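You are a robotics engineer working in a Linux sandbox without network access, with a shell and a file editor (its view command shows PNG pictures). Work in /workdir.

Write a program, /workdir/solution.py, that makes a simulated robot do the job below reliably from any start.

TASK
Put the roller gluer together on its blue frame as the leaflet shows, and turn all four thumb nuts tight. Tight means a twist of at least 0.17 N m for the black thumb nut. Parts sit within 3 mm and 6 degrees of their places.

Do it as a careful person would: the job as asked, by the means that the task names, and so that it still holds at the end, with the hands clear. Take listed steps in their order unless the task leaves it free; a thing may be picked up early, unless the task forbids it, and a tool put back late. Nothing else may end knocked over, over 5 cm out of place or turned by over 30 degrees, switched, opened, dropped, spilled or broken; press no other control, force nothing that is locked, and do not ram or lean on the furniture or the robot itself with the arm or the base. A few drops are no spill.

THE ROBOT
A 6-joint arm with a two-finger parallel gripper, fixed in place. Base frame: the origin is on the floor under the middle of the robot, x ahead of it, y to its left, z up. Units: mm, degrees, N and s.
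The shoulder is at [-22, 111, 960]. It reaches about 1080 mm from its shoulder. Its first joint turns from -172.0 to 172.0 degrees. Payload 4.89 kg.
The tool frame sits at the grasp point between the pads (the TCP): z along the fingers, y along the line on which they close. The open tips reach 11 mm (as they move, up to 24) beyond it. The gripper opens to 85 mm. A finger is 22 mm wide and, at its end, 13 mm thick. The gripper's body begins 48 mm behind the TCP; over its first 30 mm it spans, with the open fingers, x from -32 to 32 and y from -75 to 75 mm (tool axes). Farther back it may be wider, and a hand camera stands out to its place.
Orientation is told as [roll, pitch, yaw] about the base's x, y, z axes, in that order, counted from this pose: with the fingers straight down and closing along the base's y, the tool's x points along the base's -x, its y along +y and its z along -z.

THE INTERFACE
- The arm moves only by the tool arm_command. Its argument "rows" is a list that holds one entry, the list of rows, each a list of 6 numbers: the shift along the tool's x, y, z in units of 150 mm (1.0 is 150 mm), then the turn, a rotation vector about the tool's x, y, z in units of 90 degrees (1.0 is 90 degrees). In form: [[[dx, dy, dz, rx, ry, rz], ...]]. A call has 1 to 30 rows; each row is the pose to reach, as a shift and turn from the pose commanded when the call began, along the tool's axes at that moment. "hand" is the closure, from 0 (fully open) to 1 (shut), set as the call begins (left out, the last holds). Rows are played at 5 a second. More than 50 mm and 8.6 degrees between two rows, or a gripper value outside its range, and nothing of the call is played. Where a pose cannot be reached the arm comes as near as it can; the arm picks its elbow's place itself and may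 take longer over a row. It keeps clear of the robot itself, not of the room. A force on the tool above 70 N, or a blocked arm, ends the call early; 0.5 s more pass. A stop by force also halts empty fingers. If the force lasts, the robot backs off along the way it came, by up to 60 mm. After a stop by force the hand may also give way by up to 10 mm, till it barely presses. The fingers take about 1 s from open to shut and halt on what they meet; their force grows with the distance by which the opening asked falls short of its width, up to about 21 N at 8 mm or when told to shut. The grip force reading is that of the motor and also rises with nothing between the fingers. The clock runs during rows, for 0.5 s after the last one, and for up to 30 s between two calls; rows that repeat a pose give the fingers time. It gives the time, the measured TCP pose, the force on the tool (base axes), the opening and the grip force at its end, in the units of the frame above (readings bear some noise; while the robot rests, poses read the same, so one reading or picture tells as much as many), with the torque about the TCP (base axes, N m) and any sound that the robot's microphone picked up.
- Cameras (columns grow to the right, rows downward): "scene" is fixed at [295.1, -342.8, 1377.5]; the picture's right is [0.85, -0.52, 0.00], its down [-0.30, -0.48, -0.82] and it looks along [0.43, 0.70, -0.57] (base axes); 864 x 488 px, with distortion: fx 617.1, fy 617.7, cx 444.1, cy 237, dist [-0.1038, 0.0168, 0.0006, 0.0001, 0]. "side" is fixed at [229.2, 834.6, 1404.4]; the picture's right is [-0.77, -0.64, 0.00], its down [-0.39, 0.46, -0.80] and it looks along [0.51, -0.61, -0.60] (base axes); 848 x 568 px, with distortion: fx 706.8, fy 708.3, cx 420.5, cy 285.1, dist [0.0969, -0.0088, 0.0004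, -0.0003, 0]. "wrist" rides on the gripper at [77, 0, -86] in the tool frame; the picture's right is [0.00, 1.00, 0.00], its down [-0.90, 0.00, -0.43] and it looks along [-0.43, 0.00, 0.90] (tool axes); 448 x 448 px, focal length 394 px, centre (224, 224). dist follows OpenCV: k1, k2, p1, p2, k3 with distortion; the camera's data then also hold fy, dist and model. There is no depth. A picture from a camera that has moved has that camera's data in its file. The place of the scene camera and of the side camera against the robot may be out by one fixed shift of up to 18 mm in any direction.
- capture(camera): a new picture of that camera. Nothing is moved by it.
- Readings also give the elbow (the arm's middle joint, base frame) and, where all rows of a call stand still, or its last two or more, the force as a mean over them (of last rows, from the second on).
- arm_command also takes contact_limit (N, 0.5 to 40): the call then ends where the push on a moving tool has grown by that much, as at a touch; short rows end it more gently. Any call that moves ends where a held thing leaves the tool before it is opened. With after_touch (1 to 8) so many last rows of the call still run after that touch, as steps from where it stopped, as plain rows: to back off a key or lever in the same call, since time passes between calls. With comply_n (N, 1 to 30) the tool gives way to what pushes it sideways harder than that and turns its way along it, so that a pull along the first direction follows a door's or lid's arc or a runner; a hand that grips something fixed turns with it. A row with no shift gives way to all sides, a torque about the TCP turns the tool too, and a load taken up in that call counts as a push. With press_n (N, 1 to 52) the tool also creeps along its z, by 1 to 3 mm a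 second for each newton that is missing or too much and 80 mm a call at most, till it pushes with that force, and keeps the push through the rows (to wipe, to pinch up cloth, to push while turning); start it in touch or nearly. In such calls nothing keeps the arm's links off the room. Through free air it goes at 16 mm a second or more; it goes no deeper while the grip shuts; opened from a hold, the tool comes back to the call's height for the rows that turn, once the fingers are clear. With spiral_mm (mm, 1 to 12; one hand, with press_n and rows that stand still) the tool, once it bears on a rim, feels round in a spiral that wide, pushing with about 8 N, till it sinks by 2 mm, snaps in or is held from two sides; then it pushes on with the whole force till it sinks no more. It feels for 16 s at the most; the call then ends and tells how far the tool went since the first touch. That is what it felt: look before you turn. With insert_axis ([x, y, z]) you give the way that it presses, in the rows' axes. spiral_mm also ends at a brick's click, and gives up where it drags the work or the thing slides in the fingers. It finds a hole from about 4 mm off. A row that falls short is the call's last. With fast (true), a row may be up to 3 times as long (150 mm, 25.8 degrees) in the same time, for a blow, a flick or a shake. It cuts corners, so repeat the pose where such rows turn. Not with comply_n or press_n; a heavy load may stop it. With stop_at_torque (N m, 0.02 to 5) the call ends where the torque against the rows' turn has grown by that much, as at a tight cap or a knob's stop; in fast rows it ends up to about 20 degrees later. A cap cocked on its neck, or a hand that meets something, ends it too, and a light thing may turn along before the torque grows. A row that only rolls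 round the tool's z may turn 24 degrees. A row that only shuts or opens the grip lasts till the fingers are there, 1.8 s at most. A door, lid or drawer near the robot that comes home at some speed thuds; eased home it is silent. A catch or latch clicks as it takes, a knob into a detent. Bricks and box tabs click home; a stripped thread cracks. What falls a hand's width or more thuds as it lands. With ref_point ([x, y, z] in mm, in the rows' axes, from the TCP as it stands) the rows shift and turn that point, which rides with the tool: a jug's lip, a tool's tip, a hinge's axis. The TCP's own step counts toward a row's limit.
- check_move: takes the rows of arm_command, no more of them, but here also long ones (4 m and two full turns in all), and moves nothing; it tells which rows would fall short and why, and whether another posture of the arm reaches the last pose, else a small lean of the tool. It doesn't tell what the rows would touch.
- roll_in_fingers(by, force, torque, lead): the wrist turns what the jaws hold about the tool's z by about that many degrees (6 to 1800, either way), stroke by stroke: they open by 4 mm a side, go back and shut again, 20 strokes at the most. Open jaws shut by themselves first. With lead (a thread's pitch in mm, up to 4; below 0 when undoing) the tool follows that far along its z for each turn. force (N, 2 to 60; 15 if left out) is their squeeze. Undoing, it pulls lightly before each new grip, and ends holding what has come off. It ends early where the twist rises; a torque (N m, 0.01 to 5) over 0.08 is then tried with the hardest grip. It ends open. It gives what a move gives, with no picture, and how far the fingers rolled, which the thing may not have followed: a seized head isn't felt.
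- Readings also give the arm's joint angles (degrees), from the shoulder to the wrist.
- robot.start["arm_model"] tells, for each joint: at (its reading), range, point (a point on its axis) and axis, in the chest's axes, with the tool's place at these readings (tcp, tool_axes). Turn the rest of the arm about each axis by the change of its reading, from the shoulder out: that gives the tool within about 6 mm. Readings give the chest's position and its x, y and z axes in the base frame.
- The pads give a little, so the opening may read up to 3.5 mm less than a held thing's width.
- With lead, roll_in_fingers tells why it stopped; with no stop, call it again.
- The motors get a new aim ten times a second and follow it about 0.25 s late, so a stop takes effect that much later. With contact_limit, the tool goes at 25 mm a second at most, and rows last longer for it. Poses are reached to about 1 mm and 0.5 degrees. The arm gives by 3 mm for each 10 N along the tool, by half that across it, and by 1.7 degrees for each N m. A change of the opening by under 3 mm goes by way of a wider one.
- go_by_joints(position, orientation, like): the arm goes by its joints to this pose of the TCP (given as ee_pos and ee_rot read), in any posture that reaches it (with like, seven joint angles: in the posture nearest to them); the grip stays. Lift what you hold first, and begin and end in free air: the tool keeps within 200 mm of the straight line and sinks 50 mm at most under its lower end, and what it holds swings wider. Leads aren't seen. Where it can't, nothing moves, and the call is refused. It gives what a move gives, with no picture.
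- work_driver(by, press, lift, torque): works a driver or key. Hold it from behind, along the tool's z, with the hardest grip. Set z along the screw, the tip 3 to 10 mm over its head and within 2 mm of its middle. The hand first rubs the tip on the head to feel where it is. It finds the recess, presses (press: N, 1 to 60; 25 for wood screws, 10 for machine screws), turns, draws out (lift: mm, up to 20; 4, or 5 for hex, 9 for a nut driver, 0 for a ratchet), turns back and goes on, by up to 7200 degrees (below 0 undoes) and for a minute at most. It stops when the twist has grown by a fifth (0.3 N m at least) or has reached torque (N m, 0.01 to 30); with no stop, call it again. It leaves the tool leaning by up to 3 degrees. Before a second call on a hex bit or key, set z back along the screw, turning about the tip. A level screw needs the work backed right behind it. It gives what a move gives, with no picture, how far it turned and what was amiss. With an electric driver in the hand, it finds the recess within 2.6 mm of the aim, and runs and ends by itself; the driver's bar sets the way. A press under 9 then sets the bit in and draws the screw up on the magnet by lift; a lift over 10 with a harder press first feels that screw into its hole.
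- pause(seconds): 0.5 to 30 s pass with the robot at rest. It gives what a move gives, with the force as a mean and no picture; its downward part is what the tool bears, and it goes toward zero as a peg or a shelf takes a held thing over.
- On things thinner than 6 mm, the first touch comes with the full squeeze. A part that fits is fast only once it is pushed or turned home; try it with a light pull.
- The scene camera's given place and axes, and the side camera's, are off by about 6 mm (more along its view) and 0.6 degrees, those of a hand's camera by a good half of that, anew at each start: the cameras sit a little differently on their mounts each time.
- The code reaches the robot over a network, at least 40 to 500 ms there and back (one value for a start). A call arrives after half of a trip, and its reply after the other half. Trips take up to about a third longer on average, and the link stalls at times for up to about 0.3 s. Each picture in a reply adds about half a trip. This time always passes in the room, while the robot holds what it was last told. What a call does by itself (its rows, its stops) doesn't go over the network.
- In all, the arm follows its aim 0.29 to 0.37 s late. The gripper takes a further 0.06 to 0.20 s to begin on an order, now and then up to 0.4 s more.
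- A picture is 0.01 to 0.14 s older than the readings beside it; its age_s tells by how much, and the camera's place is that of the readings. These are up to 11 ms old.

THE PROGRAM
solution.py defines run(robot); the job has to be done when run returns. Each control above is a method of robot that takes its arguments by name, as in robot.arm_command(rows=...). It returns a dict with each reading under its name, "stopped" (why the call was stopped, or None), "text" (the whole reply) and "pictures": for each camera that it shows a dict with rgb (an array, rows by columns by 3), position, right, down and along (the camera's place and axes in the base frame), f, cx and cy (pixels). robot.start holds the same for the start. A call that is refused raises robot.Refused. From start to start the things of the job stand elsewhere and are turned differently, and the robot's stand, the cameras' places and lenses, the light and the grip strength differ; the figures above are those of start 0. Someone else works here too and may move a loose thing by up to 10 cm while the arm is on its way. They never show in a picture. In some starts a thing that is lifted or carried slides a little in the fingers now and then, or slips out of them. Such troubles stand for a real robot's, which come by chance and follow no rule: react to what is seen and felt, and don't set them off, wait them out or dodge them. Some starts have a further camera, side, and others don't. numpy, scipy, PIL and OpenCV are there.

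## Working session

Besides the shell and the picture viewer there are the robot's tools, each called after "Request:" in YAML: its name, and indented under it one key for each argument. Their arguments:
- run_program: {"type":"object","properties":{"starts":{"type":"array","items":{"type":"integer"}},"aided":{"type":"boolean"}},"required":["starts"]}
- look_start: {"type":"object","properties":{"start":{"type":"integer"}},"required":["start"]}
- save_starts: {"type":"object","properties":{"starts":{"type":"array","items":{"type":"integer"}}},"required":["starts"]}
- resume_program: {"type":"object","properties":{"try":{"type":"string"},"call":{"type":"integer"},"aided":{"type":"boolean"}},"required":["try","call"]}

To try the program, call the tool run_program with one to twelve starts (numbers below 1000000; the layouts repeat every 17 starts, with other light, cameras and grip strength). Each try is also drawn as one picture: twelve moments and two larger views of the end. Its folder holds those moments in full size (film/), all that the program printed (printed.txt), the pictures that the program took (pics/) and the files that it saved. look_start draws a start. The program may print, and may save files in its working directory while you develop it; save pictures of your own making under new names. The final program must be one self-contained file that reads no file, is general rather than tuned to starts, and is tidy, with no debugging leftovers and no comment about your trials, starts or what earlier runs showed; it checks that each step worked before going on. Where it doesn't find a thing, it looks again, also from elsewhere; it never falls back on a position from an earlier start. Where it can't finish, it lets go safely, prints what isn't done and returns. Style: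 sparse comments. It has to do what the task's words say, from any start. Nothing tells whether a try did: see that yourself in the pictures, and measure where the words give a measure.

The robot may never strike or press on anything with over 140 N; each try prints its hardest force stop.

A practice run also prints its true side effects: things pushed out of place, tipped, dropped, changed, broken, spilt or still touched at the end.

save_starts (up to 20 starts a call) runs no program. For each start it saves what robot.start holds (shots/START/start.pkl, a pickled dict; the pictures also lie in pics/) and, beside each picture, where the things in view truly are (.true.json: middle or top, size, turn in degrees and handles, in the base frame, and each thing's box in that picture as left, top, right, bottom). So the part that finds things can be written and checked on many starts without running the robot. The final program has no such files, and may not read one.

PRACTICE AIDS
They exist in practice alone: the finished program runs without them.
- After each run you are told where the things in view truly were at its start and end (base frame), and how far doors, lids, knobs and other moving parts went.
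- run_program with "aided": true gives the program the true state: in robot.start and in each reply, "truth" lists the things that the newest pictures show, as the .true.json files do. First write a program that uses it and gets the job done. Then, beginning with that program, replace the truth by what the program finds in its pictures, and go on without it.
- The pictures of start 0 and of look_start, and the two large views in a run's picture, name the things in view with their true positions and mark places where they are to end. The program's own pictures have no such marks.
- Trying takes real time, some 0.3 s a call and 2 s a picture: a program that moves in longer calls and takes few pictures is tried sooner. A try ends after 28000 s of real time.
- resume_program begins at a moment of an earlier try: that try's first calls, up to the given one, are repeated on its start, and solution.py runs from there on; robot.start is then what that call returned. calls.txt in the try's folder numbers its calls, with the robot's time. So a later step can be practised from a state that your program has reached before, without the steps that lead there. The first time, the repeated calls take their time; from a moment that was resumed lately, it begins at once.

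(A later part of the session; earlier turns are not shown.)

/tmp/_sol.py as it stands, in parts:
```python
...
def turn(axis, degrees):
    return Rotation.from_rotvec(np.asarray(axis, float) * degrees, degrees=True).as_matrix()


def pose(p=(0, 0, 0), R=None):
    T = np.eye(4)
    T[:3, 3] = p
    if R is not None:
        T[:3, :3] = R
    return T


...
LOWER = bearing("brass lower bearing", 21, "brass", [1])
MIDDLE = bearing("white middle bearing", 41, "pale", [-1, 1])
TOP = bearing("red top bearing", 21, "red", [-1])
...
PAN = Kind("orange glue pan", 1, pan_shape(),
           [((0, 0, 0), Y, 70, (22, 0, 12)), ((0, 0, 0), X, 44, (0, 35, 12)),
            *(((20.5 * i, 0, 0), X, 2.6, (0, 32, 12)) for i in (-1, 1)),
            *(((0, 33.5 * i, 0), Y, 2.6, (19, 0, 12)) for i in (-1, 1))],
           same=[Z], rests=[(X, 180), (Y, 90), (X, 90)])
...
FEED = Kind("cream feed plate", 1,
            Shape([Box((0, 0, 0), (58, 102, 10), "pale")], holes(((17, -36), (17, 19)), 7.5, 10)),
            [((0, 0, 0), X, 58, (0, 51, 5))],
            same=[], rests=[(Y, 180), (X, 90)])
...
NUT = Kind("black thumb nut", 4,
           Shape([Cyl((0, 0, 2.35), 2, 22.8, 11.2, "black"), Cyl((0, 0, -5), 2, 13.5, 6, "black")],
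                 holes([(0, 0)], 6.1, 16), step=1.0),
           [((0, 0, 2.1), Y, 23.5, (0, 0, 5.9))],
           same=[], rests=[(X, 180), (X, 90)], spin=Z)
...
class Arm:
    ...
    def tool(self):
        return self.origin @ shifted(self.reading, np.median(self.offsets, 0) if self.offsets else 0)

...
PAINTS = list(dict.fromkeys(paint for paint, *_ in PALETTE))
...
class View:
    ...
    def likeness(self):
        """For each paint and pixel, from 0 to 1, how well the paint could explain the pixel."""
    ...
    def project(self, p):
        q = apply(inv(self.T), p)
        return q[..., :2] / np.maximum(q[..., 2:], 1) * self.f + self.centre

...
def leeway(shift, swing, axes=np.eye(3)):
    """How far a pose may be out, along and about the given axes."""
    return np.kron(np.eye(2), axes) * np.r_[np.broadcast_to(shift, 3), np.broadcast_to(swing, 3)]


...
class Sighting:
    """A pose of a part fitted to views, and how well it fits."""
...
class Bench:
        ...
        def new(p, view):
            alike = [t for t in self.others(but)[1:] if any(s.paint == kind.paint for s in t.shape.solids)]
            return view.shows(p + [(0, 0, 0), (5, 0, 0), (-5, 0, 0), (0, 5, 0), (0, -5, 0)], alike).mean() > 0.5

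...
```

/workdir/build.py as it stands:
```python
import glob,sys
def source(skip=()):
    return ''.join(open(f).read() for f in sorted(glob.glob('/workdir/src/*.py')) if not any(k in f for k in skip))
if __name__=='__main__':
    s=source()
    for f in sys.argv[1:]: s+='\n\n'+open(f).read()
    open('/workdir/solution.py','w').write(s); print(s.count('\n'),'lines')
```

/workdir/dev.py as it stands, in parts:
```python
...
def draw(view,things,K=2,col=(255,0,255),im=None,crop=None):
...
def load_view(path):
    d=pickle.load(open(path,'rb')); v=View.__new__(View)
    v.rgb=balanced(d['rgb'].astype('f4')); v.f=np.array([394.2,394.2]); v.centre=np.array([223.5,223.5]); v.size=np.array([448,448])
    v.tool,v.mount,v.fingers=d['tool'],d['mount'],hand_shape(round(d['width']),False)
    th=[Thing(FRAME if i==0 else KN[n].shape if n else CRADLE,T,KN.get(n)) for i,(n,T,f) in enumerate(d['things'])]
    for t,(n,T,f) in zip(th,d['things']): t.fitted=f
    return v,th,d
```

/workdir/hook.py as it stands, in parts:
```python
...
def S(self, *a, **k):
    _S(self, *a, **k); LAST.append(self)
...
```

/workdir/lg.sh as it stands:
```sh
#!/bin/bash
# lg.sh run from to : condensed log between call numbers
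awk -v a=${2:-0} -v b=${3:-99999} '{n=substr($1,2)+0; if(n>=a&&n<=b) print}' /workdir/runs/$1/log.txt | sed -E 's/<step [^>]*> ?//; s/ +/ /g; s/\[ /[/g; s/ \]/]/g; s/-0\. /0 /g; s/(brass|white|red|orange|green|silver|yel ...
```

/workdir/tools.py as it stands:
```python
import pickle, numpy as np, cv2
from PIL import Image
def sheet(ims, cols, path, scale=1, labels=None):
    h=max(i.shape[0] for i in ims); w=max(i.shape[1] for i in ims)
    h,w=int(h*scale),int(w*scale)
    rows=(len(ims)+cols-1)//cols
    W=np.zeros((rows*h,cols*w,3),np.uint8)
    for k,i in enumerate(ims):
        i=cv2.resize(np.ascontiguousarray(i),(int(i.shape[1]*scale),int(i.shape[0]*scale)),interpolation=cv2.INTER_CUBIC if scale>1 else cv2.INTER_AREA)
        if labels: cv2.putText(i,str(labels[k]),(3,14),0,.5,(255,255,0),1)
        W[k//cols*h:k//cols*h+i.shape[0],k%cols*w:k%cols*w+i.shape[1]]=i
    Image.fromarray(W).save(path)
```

```bash
cd /workdir; ./lg.sh 028_start109 21 66 170 | grep -v 'play True' | head -60; echo ......; ./lg.sh 028_start109 200 370 250 | grep -v -E 'close_in|= second|seek' | head -110
```

```text
[21 126s] survey 20 missing [] mount [77.86 0.68 -85.15] origin [723.92 305.79 740.27]
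[21 386s] take <glue pan [-233.2 207.1 12.]> <plan c61 w70/83 G[-12. 0. 20.] t30 ASIDE> .
[23 416s] follow [11] glue pan True (0.92 0.67 0.93 sh1.0) d [0.29 -0.21 -0.] [0 0 -0.4]
[23 416s] close_in .
[24 419s] = close_in True
[26 423s] seek 
[29 430s] view 12 [-233. 207. 0.] missing []
[29 430s] follow [12] glue pan False (-0.14 0.11 0.75 sh1.0) (-0.00 0.00 0.99 sh1.0) d [0. 0. 0.] [0. 0. 0.]
[29 430s] lose <glue pan [-232.9 206.9 12.]>
[29 431s] found False <glue pan [-241.2 269.9 12.]> up[0. 0. 1.]
[29 453s] take <glue pan [-241.2 269.9 12.]> <plan c131 w3/28 G[-38. -28. 25.] t41 ASIDE> .
[31 475s] follow [13] glue pan True (0.88 0.82 0.79 sh0.9) d [0.4 -0.77 0.] [0. 0. -1.2]
[31 475s] close_in .
[32 479s] = close_in True
[33 482s] = take <plan c131 w3/28 G[-38. -28. 25.] t41 ASIDE>
[33 482s] lay_down
[36 502s] play False to [-235.44 -84.84 31.43] err [-0.35 0.17 17.16] 0.27 f [-0.3 -0.1 -0.2]
[37 511s] take <glue pan [-256.5 -111.9 12.]> <plan c10 w70/83 G[-1. 0. 16.] t5> .
[40 522s] follow [14] glue pan True (0.87 0.66 0.92 sh1.0) d [0.95 0.16 0.] [0. 0 0.1]
[40 522s] close_in .
[41 527s] = close_in True
[42 531s] = take <plan c10 w70/83 G[-1. 0. 16.] t5>
[45 545s] held 15 True (0.87 0.58 0.94 sh0.7) (0.88 0.75 0.94 sh0.7) d [-0.79 0.67 3.19] [-0.2 3.3 -0.3] w 70.0 frame [0.04 -0.11 -0.] 369 552
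[45 545s] lay_down
[48 563s] play False to [-141.85 -118.7 22.61] err [-0.18 0.32 8.7] 0.28 f [-0.6 0.2 0.2]
[49 570s] take <glue pan [-144.2 -115.8 12.]> <plan c9 w70/83 G[-1. 0. 16.] t5> .
[52 580s] follow [16] glue pan True (0.91 0.65 0.89 sh1.0) d [0.7 -0.69 0.] [0. 0. -0.2]
[52 580s] close_in .
[53 584s] = close_in True
[54 587s] = take <plan c9 w70/83 G[-1. 0. 16.] t5>
[56 595s] arm_command {} -> stopped in row 17: the held thing left the tool; the commanded pose is now the measuone
[56 595s] play False to [1.31 -0.06 51.22] err [0.24 -0.13 8.08] 0.40 f [-0.2 0.3 0.4]
[56 595s] !! insert Upset 
[56 595s] recover
[57 597s] lose <glue pan [0.1 -0.3 43.3]>
[58 599s] seek 
[61 608s] view 17 [0. 0 0.] missing ['glue pan']
[61 608s] confirm <glue pan [0.1 -0.6 22.7]> .
[61 608s] second_view <glue pan [0.1 -0.6 22.7]> .
[63 614s] view 18 [0. -1. 23.] missing []
[63 614s] = second_view .
[63 614s] follow [17, 18] glue pan True (0.71 0.91 0.95 sh1.0) d [-0.26 0.31 0.46] [0.5 1.6 0.2]
[63 614s] follow [18] glue pan True (0.79 0.92 0.91 sh1.0) d [0.18 -0.27 0.65] [-0.9 0. 0.4]
[63 614s] ACCEPT 1 glue pan [-0.02 -0.53 0.79]
[63 620s] take <lower bearing [-227. 1.6 10.5]> <plan c6 w19/32 G[0. 0. 24.] t0> .
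[66 632s] follow [19] lower bearing True (0.89 0.93 0.86 sh1.0) d [-0.13 0.29 -0.] [0 0 0.3]
[66 632s] close_in .
......
[201 1176s] follow [52] thumb nut True (0.87 0.93 0.99 sh1.0) d [0.04 0.07 -0.] [0. 0 -0.]
[202 1180s] play True to [-60.31 -131.83 29.24] err [0.22 -0.46 -0.54] 0.41 f [-0.8 -0.1 -0.4]
[203 1182s] = take <plan c1 w24/36 G[0. 0. 21.] t0>
[205 1187s] arm_command {} -> stopped in row 10: the held thing left the tool; the commanded pose is now the measuone
[205 1187s] play False to [51.96 19.48 164.8] err [-32.26 -44.54 5.2] 23.93 f [0. 0.5 0.9]
[205 1187s] !! insert Upset 
[205 1187s] recover
[206 1189s] lose <thumb nut [18.3 -26.3 149.]>
[210 1198s] view 53 [18. -26. 0.] missing ['thumb nut']
[213 1207s] view 54 [0 -40 40] missing ['thumb nut']
[213 1207s] found False <thumb nut [-171.3 -70.4 8.]> up[0. 0. 1.]
[213 1208s] take <thumb nut [-171.3 -70.4 8.]> <plan c0 w24/36 G[0. 0. 21.] t0> .
[215 1215s] follow [55] thumb nut True (0.48 0.90 0.99 sh1.0) (0.51 0.89 0.99 sh1.0) d [-1.01 -1.59 0.] [0 0. 3.8]
[218 1222s] follow [56] thumb nut True (0.52 0.89 0.99 sh1.0) (0.52 0.90 0.99 sh1.0) d [0.11 0.17 0.] [0 0 -0.4]
[219 1226s] play True to [-172.18 -71.86 29.24] err [-0.35 -0.49 -0.02] 0.39 f [-0.9 -1. 0.4]
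[220 1228s] = take <plan c0 w24/36 G[0. 0. 21.] t0>
[223 1239s] held 57 True (0.35 0.87 0.91 sh1.0) (0.42 0.66 0.89 sh1.0) (0.33 0.84 0.91 sh1.0) (0.29 0.64 0.92 sh1.0) d [-0.67 0.19 3.17] [0 0. 0.] w 24.3 frame [0.01 -0.17 0.] 258 308
[223 1240s] lower . 0
[224 1244s] play False to [52.4 18.55 154.98] err [-0.26 0.37 5.36] 0.09 f [0.3 0.6 0.9]
[224 1244s] start_thread 
[225 1247s] play True to [52.14 18.92 160.34] err [0. 0. 0.] 0.00 f [-0.8 0.1 4.5]
[226 1255s] play True to [51.67 20. 160.34] err [-0.34 0.64 -5.8] 0.56 f [-1.2 2.4 1.1]
[227 1258s] play True to [51.34 20.63 159.54] err [0. 0.2 -0.8] 0.32 f [-0.8 1.1 0.2]
[227 1258s] = start_thread False
[227 1258s] = lower False
[227 1258s] at [-0.12 0.82 1.26] shift [0 -0.16 -0.]
[230 1272s] held 58 True (0.34 0.86 0.92 sh1.0) (0.37 0.63 0.90 sh1.0) (0.34 0.83 0.92 sh1.0) (0.34 0.82 0.92 sh1.0) d [-0.01 -0.01 0.] [0 0. 0.] w 24.3 frame [-0.15 -0.16 -0.01] 266 317
[230 1272s] lower . 0
[231 1276s] play False to [52.25 18.52 154.98] err [0.49 0.51 5.16] 0.03 f [-0.1 -0.1 1.4]
[231 1276s] start_thread 
[232 1278s] play True to [52.74 19.02 160.14] err [0. 0. 0.] 0.00 f [0.2 -1. 5.4]
[233 1285s] play True to [51.14 19.7 160.14] err [-0.2 0.64 -5.9] 0.46 f [-2.3 3.2 0.3]
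[234 1287s] play True to [50.94 20.33 159.24] err [0.2 -0.21 -0.5] 0.10 f [-1. 2.8 -1.]
[234 1287s] = start_thread False
[234 1287s] = lower False
[234 1287s] at [-0.03 0.39 1.26] shift [-0.15 -0.18 -0.]
[237 1301s] held 59 True (0.34 0.86 0.91 sh1.0) (0.40 0.65 0.91 sh1.0) (0.33 0.83 0.91 sh1.0) (0.34 0.84 0.91 sh1.0) d [0.01 -0.03 -0.] [0 0. 0.] w 24.3 frame [-0.06 -0.05 -0.01] 269 317
[237 1301s] lower . 0
[238 1305s] play False to [52.3 18.65 154.98] err [0.04 -0.63 4.46] 0.31 f [-0.6 -0.9 0.3]
[238 1305s] start_thread 
[239 1307s] play True to [52.34 18.02 159.44] err [-0.1 0.4 0.] 0.14 f [1.2 -4.5 4.3]
[240 1329s] play True to [51.41 20.43 159.44] err [0.44 1.4 -5.4] 0.68 f [0.3 -1.3 4.2]
[241 1334s] play True to [51.84 21.83 159.05] err [-0.5 -0.4 -2.5] 0.14 f [0 0. -0.6]
[241 1334s] = start_thread True
[241 1334s] at [-0.27 1.49 -0.95] shift [-0.06 -0.05 -0.]
[242 1336s] tighten <thumb nut [52. 19.5 138.]>
[245 1579s] roll_in_fingers {'by': 1200, 'torque': 0.25, 'lead': 1.0} ->  fingers rolled: 1050.0 | strokes: 7
[246 1749s] roll_in_fingers {'by': 1200, 'torque': 0.25, 'lead': 1.0} ->  fingers rolled: 900.0 | strokes: 6
[247 1973s] roll_in_fingers {'by': 1200, 'torque': 0.25, 'lead': 1.0} ->  fingers rolled: 900.0 | strokes: 6
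[248 2186s] roll_in_fingers {'by': 1200, 'torque': 0.25, 'lead': 1.0} ->  fingers rolled: 720.0 | strokes: 5 | stopped: the grip shut on nothing
[251 2196s] follow [60] thumb nut True (0.30 0.86 0.99 sh1.0) (0.27 0.48 0.80 sh1.0) d [0.9 -1.32 -0.98] [-1.7 -0.6 0.]
[251 2196s] REJECT 12 thumb nut [0.98 -1.4 -0.7]
[251 2196s] second_view <thumb nut [53. 18.1 132.3]> .
[254 2203s] view 61 [53. 18. 132.] missing []
[254 2203s] follow [60, 61] thumb nut True (0.36 0.89 0.98 sh1.0) (0.35 0.89 0.95 sh1.0) d [0.2 -0.66 -4.14] [-1.3 -1.2 0.]
[254 2203s] REJECT 12 thumb nut [0.2 -0.66 -4.14]
[254 2203s] REJECT 12 thumb nut [0.2 -0.66 -4.14]
[254 2205s] set_aside <thumb nut [52.2 18.8 128.9]>
[254 2205s] take <thumb nut [52.2 18.8 128.9]> <plan c2 w24/36 G[0. 0. 21.] t0 ASIDE>
[257 2215s] follow [62] thumb nut True (0.49 0.91 0.96 sh1.0) (0.49 0.92 0.97 sh1.0) d [-2.27 0.3 3.42] [-0.5 4.6 45.9]
[259 2220s] follow [63] thumb nut True (0.42 0.95 0.99 sh1.0) (0.43 0.91 0.98 sh1.0) d [0.99 -0.96 -1.22] [-0.9 0.8 8.7]
[262 2226s] follow [64] thumb nut True (0.46 0.97 0.98 sh1.0) (0.43 0.98 0.99 sh1.0) d [-0.01 0.07 -0.12] [-0.3 0.2 -1.4]
[263 2230s] play True to [51.92 19.62 152.1] err [0.43 0.11 0.24] 0.43 f [0. -0.1 0.5]
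[264 2236s] = take <plan c2 w24/36 G[0. 0. 21.] t0 ASIDE>
[264 2236s] lay_down
[267 2265s] play False to [140.27 16.21 21.61] err [-0.17 -0.24 7.1] 0.20 f [-0.4 0 2.1]
[268 2269s] take <thumb nut [139.9 15.7 8.]> <plan c0 w24/36 G[0. 0. 21.] t0> .
[271 2275s] follow [65] thumb nut True (0.54 0.88 0.99 sh1.0) (0.53 0.90 0.99 sh1.0) d [-0.76 -0.01 0.] [0 0. 1.3]
[272 2279s] play True to [139.13 15.7 29.24] err [-0.73 -0.14 -0.63] 0.15 f [0.5 0.1 -0.1]
[273 2281s] = take <plan c0 w24/36 G[0. 0. 21.] t0>
[276 2292s] held 66 True (0.41 0.84 0.96 sh1.0) (0.37 0.61 0.97 sh1.0) (0.37 0.81 0.97 sh1.0) (0.32 0.61 0.92 sh1.0) d [-1.13 0.19 3.84] [0 0 0.] w 23.1 frame [-0.19 -0.22 -0.01] 266 312
[276 2292s] lower . 0
[277 2296s] play True to [52.39 17.64 154.95] err [0.05 -1.01 -0.31] 0.20 f [0 -0.4 -0.8]
[277 2296s] start_thread 
[278 2300s] play True to [52.45 16.63 154.64] err [0.3 0. -1.8] 0.14 f [-0.1 0.2 3.]
[279 2334s] play True to [50.32 21.94 152.84] err [-0.17 -0.21 -0.09] 0.47 f [-1.2 -0.6 3.6]
[280 2339s] play True to [50.15 21.73 157.75] err [-0.1 0.3 -1.4] 0.14 f [0. 0.1 0.]
[280 2339s] = start_thread False
[280 2339s] = lower False
[280 2339s] at [-0.54 1.2 -1.09] shift [-0.18 -0.23 -0.]
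[283 2353s] held 67 True (0.32 0.76 0.96 sh1.0) (0.33 0.55 0.95 sh1.0) (0.35 0.80 0.96 sh1.0) (0.32 0.74 0.96 sh1.0) d [-0.3 -0.01 -1.43] [0 0 0.] w 22.8 frame [0.07 -0.25 -0.01] 284 320
[283 2353s] lower . 0
[284 2357s] play True to [52.7 17.32 153.53] err [0.35 -0.09 -0.09] 0.24 f [0.4 0.4 -0.3]
[284 2357s] start_thread 
[285 2360s] play True to [53.05 17.23 153.44] err [0.2 0. -2.3] 0.10 f [0. -0.2 2.6]
[286 2401s] play True to [50.05 21.2 151.14] err [0.3 0.13 0.11] 0.34 f [0.4 -0.5 5.5]
[287 2408s] play True to [50.35 21.34 156.25] err [0. -0.3 -3.5] 0.10 f [2.7 2. -0.4]
[287 2408s] = start_thread True
[287 2408s] at [-0.39 0.19 -3.28] shift [0.07 -0.25 -0.]
[288 2410s] tighten <thumb nut [52. 19.5 138.]>
[291 2644s] roll_in_fingers {'by': 1200, 'torque': 0.25, 'lead': 1.0} ->  fingers rolled: 1050.0 | strokes: 7
[292 2810s] roll_in_fingers {'by': 1200, 'torque': 0.25, 'lead': 1.0} ->  fingers rolled: 900.0 | strokes: 6
[293 3032s] roll_in_fingers {'by': 1200, 'torque': 0.25, 'lead': 1.0} ->  fingers rolled: 900.0 | strokes: 6
[294 3220s] roll_in_fingers {'by': 1200, 'torque': 0.25, 'lead': 1.0} ->  fingers rolled: 900.0 | strokes: 6
[297 3226s] follow [68] thumb nut True (0.38 0.89 0.99 sh1.0) (0.37 0.45 0.97 sh1.0) d [-0.45 0.65 -1.3] [0.5 2. 0.]
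[297 3226s] REJECT 12 thumb nut [-0.68 0.92 -0.47]
[297 3226s] second_view <thumb nut [51.3 20.4 132.5]> .
[300 3234s] view 69 [51. 20. 133.] missing []
[300 3234s] follow [68, 69] thumb nut True (0.41 0.92 0.99 sh1.0) (0.44 0.91 0.99 sh1.0) d [0.26 -0.45 -4.9] [-0.2 1.6 -3.2]
[300 3234s] REJECT 12 thumb nut [0.26 -0.45 -4.9]
[300 3234s] REJECT 12 thumb nut [0.26 -0.45 -4.9]
[300 3235s] set_aside <thumb nut [52.3 19. 128.1]>
[300 3235s] take <thumb nut [52.3 19. 128.1]> <plan c1 w24/36 G[0. 0. 21.] t0 ASIDE>
[302 3241s] follow [70] thumb nut True (0.44 0.91 0.96 sh1.0) (0.46 0.92 0.99 sh1.0) d [-1.7 -0.11 4.99] [0.1 1.9 14.]
[305 3247s] follow [71] thumb nut True (0.42 0.97 0.97 sh1.0) (0.44 0.85 0.98 sh1.0) d [0.69 -0.56 -2.39] [-0.2 0.5 18.2]
[308 3252s] follow [72] thumb nut True (0.37 0.94 0.93 sh1.0) (0.41 0.70 0.97 sh1.0) d [0.16 -0.42 -0.36] [-0.3 0.4 5.]
[311 3258s] follow [73] thumb nut True (0.39 0.92 0.97 sh1.0) (0.28 0.42 0.73 sh1.0) d [0.16 0.04 0.19] [0. 0 9.9]
[312 3262s] play True to [52.79 19.15 151.7] err [0.26 0.18 0.55] 0.19 f [-0.7 0.1 -0.2]
[313 3268s] = take <plan c1 w24/36 G[0. 0. 21.] t0 ASIDE>
[313 3268s] lay_down
```

```bash
cd /workdir; cat > m1.py <<'EOF'
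from PIL import Image
import sys
fs=sys.argv[2:]; ims=[Image.open(f).convert('RGB') for f in fs]; ims=[i.resize((560,560)) for i in ims]
n=min(len(ims),3); S=Image.new('RGB',(560*n,560*((len(ims)+n-1)//n)))
for k,i in enumerate(ims): S.paste(i,(560*(k%n),560*(k//n)))
S.save(sys.argv[1])
EOF
python m1.py m_a.png runs/028_start109/o055.jpg runs/028_start109/o057.jpg runs/028_start110/o055.jpg; ./lg.sh 028_start104 268 318 220 | grep -v -E 'close_in|= second|seek'; ./lg.sh 028_start113 274 300 200 | grep -v -E '= second|seek'; ./lg.sh 028_start106 21 50 220
```

```text
[269 1655s] held 63 True (0.46 0.94 0.98 sh1.0) (0.48 0.74 0.98 sh1.0) (0.46 0.83 0.98 sh1.0) (0.49 0.85 0.98 sh1.0) d [0.04 0.3 -0.] [0. 0. -0.] w 22.8 frame [0.08 -0.08 0.01] 196 254
[269 1655s] lower . 0
[270 1658s] play False to [26.31 -69.61 109.6] err [-0.03 0 7.57] 0.35 f [0.3 0.1 0.2]
[270 1658s] start_thread 
[271 1659s] play True to [26.29 -69.61 117.17] err [0 0.1 0.] 0.14 f [-2.7 -4.4 5.1]
[272 1666s] play True to [25.04 -66.8 117.17] err [0.74 0.59 -0.4] 0.13 f [0.1 -1.4 5.9]
[273 1668s] play False to [25.78 -66.21 121.77] err [0. 0. -5.] 0.20 f [-0.7 -0.4 0.3]
[273 1668s] = start_thread True
[273 1668s] at [0.7 0.59 4.67] shift [0.07 -0.06 0.]
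[274 1669s] tighten <thumb nut [26. -68. 95.5]>
[277 1751s] roll_in_fingers {'by': 1200, 'torque': 0.25, 'lead': 1.0} ->  fingers rolled: 1050.0 | strokes: 7
[278 1859s] roll_in_fingers {'by': 1200, 'torque': 0.25, 'lead': 1.0} ->  fingers rolled: 677.0 | strokes: 7 | stopped: the twist at the wrist rose to the torque asked for
[279 1887s] roll_in_fingers {'by': 90, 'torque': 0.25, 'lead': 1.0} ->  fingers rolled: 90.0 | strokes: 3
[280 1919s] roll_in_fingers {'by': 1200, 'torque': 0.25, 'lead': 1.0} ->  fingers rolled: 16.0 | strokes: 2 | stopped: the twist at the wrist rose to the torque asked for
[281 1934s] roll_in_fingers {'by': 90, 'torque': 0.25, 'lead': 1.0} ->  fingers rolled: 90.0 | strokes: 2
[282 1951s] roll_in_fingers {'by': 1200, 'torque': 0.25, 'lead': 1.0} ->  fingers rolled: 9.0 | strokes: 2 | stopped: the twist at the wrist rose to the torque asked for
[283 1977s] roll_in_fingers {'by': 90, 'torque': 0.25, 'lead': 1.0} ->  fingers rolled: 90.0 | strokes: 2
[286 1983s] follow [64] thumb nut True (0.65 0.86 0.95 sh1.0) d [1.34 -0.11 -1.97] [-0.7 -1.2 -0.]
[286 1983s] REJECT 16 thumb nut [0.55 -0.03 -0.13]
[286 1983s] second_view <thumb nut [26.5 -68. 90.9]> .
[289 1989s] view 65 [27. -68. 91.] missing []
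[289 1989s] follow [64, 65] thumb nut True (0.74 0.86 0.97 sh1.0) d [0.01 0.12 -0.38] [1.7 1.9 0.]
[289 1989s] REJECT 16 thumb nut [0.01 0.12 -0.38]
[289 1989s] REJECT 16 thumb nut [0.01 0.12 -0.38]
[289 1989s] tighten <thumb nut [26. -67.9 90.6]>
[291 2019s] roll_in_fingers {'by': 1200, 'torque': 0.25, 'lead': 1.0} ->  fingers rolled: 92.0 | strokes: 3 | stopped: the twist at the wrist rose to the torque asked for
[292 2038s] roll_in_fingers {'by': 90, 'torque': 0.25, 'lead': 1.0} ->  fingers rolled: 0.0 | strokes: 2 | stopped: the twist at the wrist rose to the torque asked for
[295 2043s] follow [66] thumb nut True (0.70 0.91 0.97 sh1.0) d [0.62 -0.28 -1.04] [-0.4 1. -0.]
[295 2043s] ACCEPT 17 thumb nut [0.14 -0.17 0.08]
[295 2044s] take <thumb nut [265.5 -129.1 8.]> <plan c12 w24/30 G[-4. 0. 21.] t0> .
[297 2048s] follow [67] thumb nut True (0.82 0.93 0.57 sh1.0) d [-0.14 0.43 0.] [0 0 0.]
[298 2052s] play True to [261.32 -128.48 29.24] err [0.86 0.56 -0.69] 0.45 f [0.5 0.3 -1.1]
[299 2053s] = take <plan c12 w24/30 G[-4. 0. 21.] t0>
[302 2064s] held 68 True (0.55 0.90 0.94 sh1.0) (0.55 0.83 0.92 sh1.0) (0.58 0.85 0.94 sh1.0) (0.59 0.86 0.94 sh1.0) d [0 0.35 -0.] [0. 0. 0.] w 23.9 frame [-0.22 -0.11 -0.01] 143 189
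[302 2064s] lower . 0
[303 2067s] play False to [26.16 -126.18 109.05] err [-0.02 -0.03 6.75] 0.54 f [0.5 0.3 -1.8]
[303 2067s] start_thread 
[304 2069s] play True to [26.15 -126.21 115.79] err [0. 0. -0.1] 0.10 f [0.2 -1.2 7.9]
[305 2077s] play True to [24.36 -120.24 115.69] err [0.28 0.32 -0.49] 0.51 f [2.6 -3.4 5.5]
[306 2078s] play False to [24.64 -119.91 120.2] err [0. 0. -5.] 0.00 f [-0.3 -0.9 -0.5]
[306 2078s] = start_thread True
[306 2078s] at [0.56 0.42 3.69] shift [-0.09 -0.1 -0.]
[307 2080s] tighten <thumb nut [26. -123. 95.5]>
[310 2164s] roll_in_fingers {'by': 1200, 'torque': 0.25, 'lead': 1.0} ->  fingers rolled: 1050.0 | strokes: 7
[311 2242s] roll_in_fingers {'by': 1200, 'torque': 0.25, 'lead': 1.0} ->  fingers rolled: 691.0 | strokes: 6 | stopped: the twist at the wrist rose to the torque asked for
[312 2273s] roll_in_fingers {'by': 90, 'torque': 0.25, 'lead': 1.0} ->  fingers rolled: 90.0 | strokes: 3
[313 2290s] roll_in_fingers {'by': 1200, 'torque': 0.25, 'lead': 1.0} ->  fingers rolled: 1.0 | strokes: 2 | stopped: the twist at the wrist rose to the torque asked for
[314 2319s] roll_in_fingers {'by': 90, 'torque': 0.25, 'lead': 1.0} ->  fingers rolled: 79.0 | strokes: 3 | stopped: the twist at the wrist rose to the torque asked for
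[317 2324s] follow [69] thumb nut True (0.83 0.91 0.98 sh1.0) d [-0.75 -0.04 1.32] [-0.5 3.2 17.2]
[317 2324s] ACCEPT 18 thumb nut [-0.18 0. -0.07]
[317 2324s] withdraw
[318 2325s] END done 18
[274 1749s] follow [63] thumb nut True (0.78 0.95 0.99 sh1.0) d [-0.39 -0.34 0.56] [0.4 0.4 -0.]
[274 1749s] ACCEPT 17 thumb nut [-0.35 -0.08 -0.06]
[274 1750s] take <thumb nut [90.9 -17.9 8.]> <plan c23 w24/30 G[8. -5. 22.] t5> .
[276 1754s] follow [64] thumb nut True (0.74 0.90 0.91 sh1.0) d [-0.19 -0.19 0.] [0 0. -0.]
[279 1757s] follow [65] thumb nut True (0.76 0.91 0.94 sh1.0) d [-0.02 -0.18 -0.] [0 0 0.]
[279 1757s] close_in .
[280 1761s] play False to [99.12 -23.47 31.43] err [0.46 0.11 1.57] 0.24 f [0.6 0.1 0.4]
[280 1761s] = close_in False
[283 1765s] view 66 [91. -18. 0.] missing []
[283 1766s] take <thumb nut [90.7 -18.3 8.]> <plan c56 w24/30 G[9. -5. 23.] t5> .
[285 1770s] follow [67] thumb nut True (0.75 0.97 0.96 sh1.0) d [-0.05 0.24 -0.] [0. 0. 0.]
[285 1770s] close_in .
[286 1772s] play False to [99.07 -23.23 31.43] err [0.31 0.58 1.97] 0.10 f [0.4 -0.3 -0.3]
[286 1772s] = close_in False
[289 1776s] view 68 [91. -18. 0.] missing []
[289 1777s] take <thumb nut [90.6 -18. 8.]> <plan c70 w24/36 G[14. -4. 20.] t20 ASIDE> .
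[291 1782s] follow [69] thumb nut True (0.72 0.87 0.95 sh1.0) d [0.39 0 0.] [0. 0 -0.]
[291 1782s] close_in .
[292 1785s] play True to [105.38 -22.33 27.83] err [0 -0.01 -0.13] 0.33 f [-0.9 0.4 -0.3]
[292 1785s] = close_in True
[293 1788s] = take <plan c70 w24/36 G[14. -4. 20.] t20 ASIDE>
[293 1788s] lay_down
[294 1815s] arm_command {} -> stopped in row 4: the held thing left the tool; the commanded pose is now the measuone
[294 1815s] play False to [105.37 -22.34 103.5] err [0.91 -0.35 -26.] 0.36 f [-0.2 0.8 0.5]
[294 1815s] !! lay_down Upset 
[294 1815s] recover
[295 1817s] lose <thumb nut [91.9 -18.1 56.4]>
[299 1825s] view 70 [92. -18. 0.] missing ['thumb nut']
[299 1825s] found False <thumb nut [95.7 -19.4 8.]> up[0. 0 1.]
[299 1825s] take <thumb nut [95.7 -19.4 8.]> <plan c18 w24/30 G[5. -3. 22.] t5> .
[21 183s] survey 20 missing [] mount [74.67 -3.66 -84.97] origin [724.16 305.59 739.99]
[21 358s] take <glue pan [-191.8 115. 12.]> <plan c19 w70/83 G[1. 0. 16.] t5> .
[23 379s] follow [11] glue pan True (0.86 0.74 0.85 sh1.0) d [0. -0.14 -0.] [0 0 -0.2]
[23 379s] close_in .
[24 382s] play True to [-190.45 115.02 27.89] err [0.72 0.4 0.43] 0.43 f [0. 0.1 0.]
[24 382s] = close_in True
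[25 385s] = take <plan c19 w70/83 G[1. 0. 16.] t5>
[28 397s] held 12 False (0.39 0.15 0.95 sh0.9) (0.73 0.43 0.88 sh0.8) d [0. 0. 0.] [0. 0. 0.] w 69.9 frame [-0.09 -0.47 -0.08] 352 626
[31 405s] held 13 False (0.38 0.09 0.95 sh0.8) (0.66 0.55 0.89 sh0.7) d [0. 0. 0.] [0. 0. 0.] w 69.9 frame [0.1 -0.43 0.] 371 621
[34 414s] held 14 True (0.40 0.07 0.97 sh0.8) (0.81 0.61 0.91 sh0.7) d [5.91 0.08 4.81] [-0.2 35.1 -0.2] w 69.9 frame [0.1 -0.36 -0.05] 363 617
[34 414s] lay_down
[37 432s] play False to [190.37 -117.89 23.85] err [-0.23 -1.2 25.] 0.39 f [-1.1 0.3 0.1]
[38 438s] take <glue pan [191.9 -109.3 12.]> <plan c9 w70/83 G[1. 0. 16.] t5> .
[41 446s] follow [15] glue pan True (0.91 0.72 0.85 sh1.0) d [-0.24 1.13 0.] [0 0 0.9]
[41 446s] close_in .
[42 449s] play True to [191.42 -109.51 27.89] err [0.93 0.66 0.24] 0.25 f [-0.1 0.2 0.1]
[42 449s] = close_in True
[43 451s] = take <plan c9 w70/83 G[1. 0. 16.] t5>
[46 464s] held 16 True (0.87 0.59 0.94 sh0.8) (0.90 0.69 0.94 sh0.8) d [-0.63 0.63 2.91] [0 3.2 -0.4] w 70.0 frame [-0.16 -0.52 0.02] 333 571
[46 464s] lay_down
[49 481s] play False to [192.08 -110.52 23.07] err [0.15 0.18 9.49] 0.33 f [0.1 0.4 0.8]
[50 484s] take <glue pan [192.2 -107.9 12.]> <plan c9 w70/83 G[1. 0. 16.] t5> .
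```

View /workdir/m_a.png

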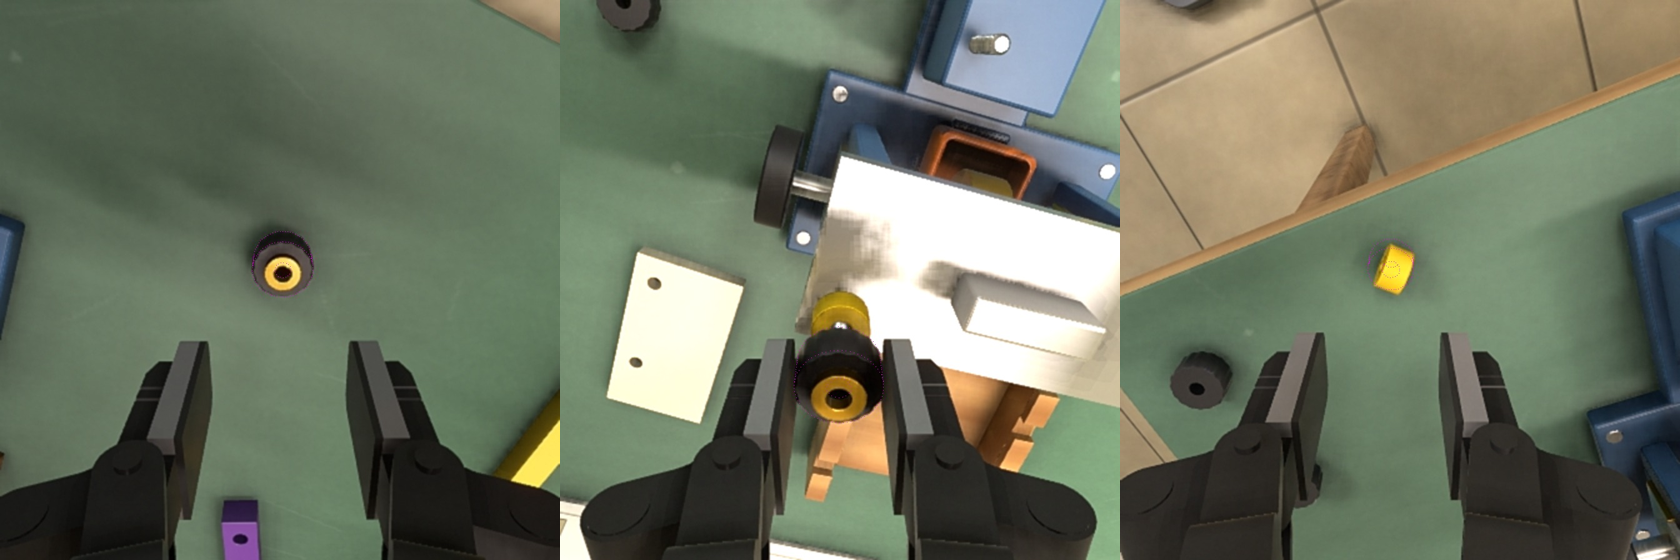

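```bash
cd /workdir; cat > t28.py <<'EOF'
from dev import *
import sys
res=collections.defaultdict(list)
for f in sorted(glob.glob('runs/028_start*/v*.pkl')):
    d=pickle.load(open(f,'rb'))
    if d['what']=='follow': idx=[d['index']]
    elif d['what']=='held': idx=[d['held']]
    else: idx=range(len(d['things']))
    idx=[i for i in idx if d['things'][i][0] in (LOWER.name,TOP.name,FEED.name,PAN.name,NUT.name,MIDDLE.name) and not d['things'][i][2]]
    if not idx: continue
    v,th,d=load_view(f)
    for i in idx:
        t=th[i]; others=[o for o in th if o is not t]; k=t.kind
        T=v.tool@d['hold'] if d['what']=='held' else t.T
        if d['what']!='held' and T[2,3]>25: continue
        if k is NUT and '109' in f: continue
        s=Sighting(k,T,[v],leeway((2,2,1),2),others)
        if not s.sound or s.share<0.8: continue
        riv=[Sighting(k,s.T@pose(R=turn(a,180)),[v],leeway((2,2,1),1),others) for a in (X,Y) if not any(np.allclose(turn(a,180),S) for S in k.same)]
        if riv:
            r=max(riv,key=lambda r:r.evidence); res[d['what'],k.name].append((s.evidence-r.evidence,s.merit-r.merit,s.merit,r.merit))
for k,v in sorted(res.items()):
    v=np.array(v); print(k,len(v),'dEv',np.percentile(v[:,0],[0,10,50]).round(),'dM',np.percentile(v[:,1],[0,10,50]),'merit',np.percentile(v[:,2],[0,10,50]),'rival',np.percentile(v[:,3],[50,90,100]))
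EOF
time OMP_NUM_THREADS=1 python t28.py; cat > t29.py <<'EOF'
from dev import *
from PIL import Image
ims=[]
for f,i in (('runs/028_start109/v054_seek.pkl',None),('runs/028_start109/v055_follow.pkl',None),('runs/028_start109/v057_held.pkl',None),('runs/028_start109/v061_seek.pkl',None)):
    v,th,d=load_view(f)
    p=(v.tool@d['hold'])[:3,3] if 'held' in f else np.array([52,19.5,133]) if '061' in f else np.array([-172,-72,8.])
    K=7 if 'seek' not in f else 14
    im=draw(v,[],K=K,crop=(p,280/K)); ims.append(im)
    u=np.rint(v.project(p)).astype(int); w=v.likeness[:,u[1]-25:u[1]+25,u[0]-25:u[0]+25]; print({q:int((w[n]>.5).sum()) for n,q in enumerate(PAINTS)})
Image.fromarray(np.hstack(ims)).resize((1680,420)).save('m_b.png')
EOF
python t29.py
```

```text
('follow', 'black thumb nut') 45 dEv [123. 134. 158.] dM [0.31 0.36 0.44] merit [1.88 1.98 2.12] rival [1.68 1.78 1.9 ]
('follow', 'brass lower bearing') 26 dEv [ 6. 26. 31.] dM [-0.24 -0.02  0.02] merit [1.46 1.87 1.98] rival [1.97 2.05 2.13]
('follow', 'cream feed plate') 11 dEv [77. 78. 80.] dM [0.13 0.13 0.14] merit [1.83 1.91 1.96] rival [1.81 1.85 1.96]
('follow', 'orange glue pan') 31 dEv [-56.  19.  67.] dM [-0.12 -0.03  0.03] merit [1.86 1.91 1.99] rival [1.96 2.05 2.08]
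('follow', 'red top bearing') 28 dEv [32. 42. 47.] dM [0.13 0.14 0.16] merit [1.77 1.83 2.09] rival [1.92 2.01 2.07]
('held', 'black thumb nut') 40 dEv [238. 265. 292.] dM [0.75 0.82 0.91] merit [1.62 1.65 1.76] rival [0.86 0.92 0.98]
('held', 'brass lower bearing') 24 dEv [ 8. 23. 30.] dM [-0.01  0.01  0.02] merit [1.96 2.01 2.08] rival [2.06 2.12 2.16]
('held', 'cream feed plate') 10 dEv [72. 74. 77.] dM [0.11 0.11 0.12] merit [1.99 2.03 2.1 ] rival [1.98 2.   2.02]
('held', 'orange glue pan') 1 dEv [4. 4. 4.] dM [-0.09 -0.09 -0.09] merit [1.95 1.95 1.95] rival [2.05 2.05 2.05]
('held', 'red top bearing') 24 dEv [33. 35. 46.] dM [0.07 0.08 0.11] merit [1.92 1.95 2.07] rival [1.94 2.01 2.04]
('seek', 'black thumb nut') 74 dEv [ 47. 113. 128.] dM [0.22 0.28 0.31] merit [1.74 2.11 2.22] rival [1.91 1.93 1.99]
('seek', 'brass lower bearing') 2 dEv [28. 33. 51.] dM [0.02 0.03 0.05] merit [1.81 1.84 1.96] rival [1.91 2.06 2.1 ]
('seek', 'cream feed plate') 5 dEv [56. 60. 74.] dM [0.09 0.1  0.11] merit [1.94 1.98 2.05] rival [1.93 2.02 2.06]
('seek', 'orange glue pan') 2 dEv [86. 88. 93.] dM [0.   0.01 0.03] merit [1.99 1.99 2.01] rival [1.98 1.99 1.99]
('seek', 'red top bearing') 9 dEv [38. 41. 76.] dM [0.1  0.11 0.21] merit [2.06 2.12 2.22] rival [2.02 2.05 2.12]
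{'bench': 1950, 'blue': 0, 'wood': 88, 'pale': 239, 'black': 262, 'brass': 203, 'yellow': 39, 'orange': 16, 'red': 0, 'green': 0, 'purple': 0}
{'bench': 645, 'blue': 0, 'wood': 257, 'pale': 142, 'black': 1145, 'brass': 573, 'yellow': 371, 'orange': 107, 'red': 54, 'green': 0, 'purple': 0}
{'bench': 0, 'blue': 0, 'wood': 479, 'pale': 7, 'black': 1407, 'brass': 824, 'yellow': 19, 'orange': 83, 'red': 27, 'green': 0, 'purple': 0}
{'bench': 0, 'blue': 77, 'wood': 357, 'pale': 775, 'black': 880, 'brass': 492, 'yellow': 275, 'orange': 384, 'red': 68, 'green': 0, 'purple': 0}
real	1m38.414s
user	1m30.107s
sys	0m7.548s
```

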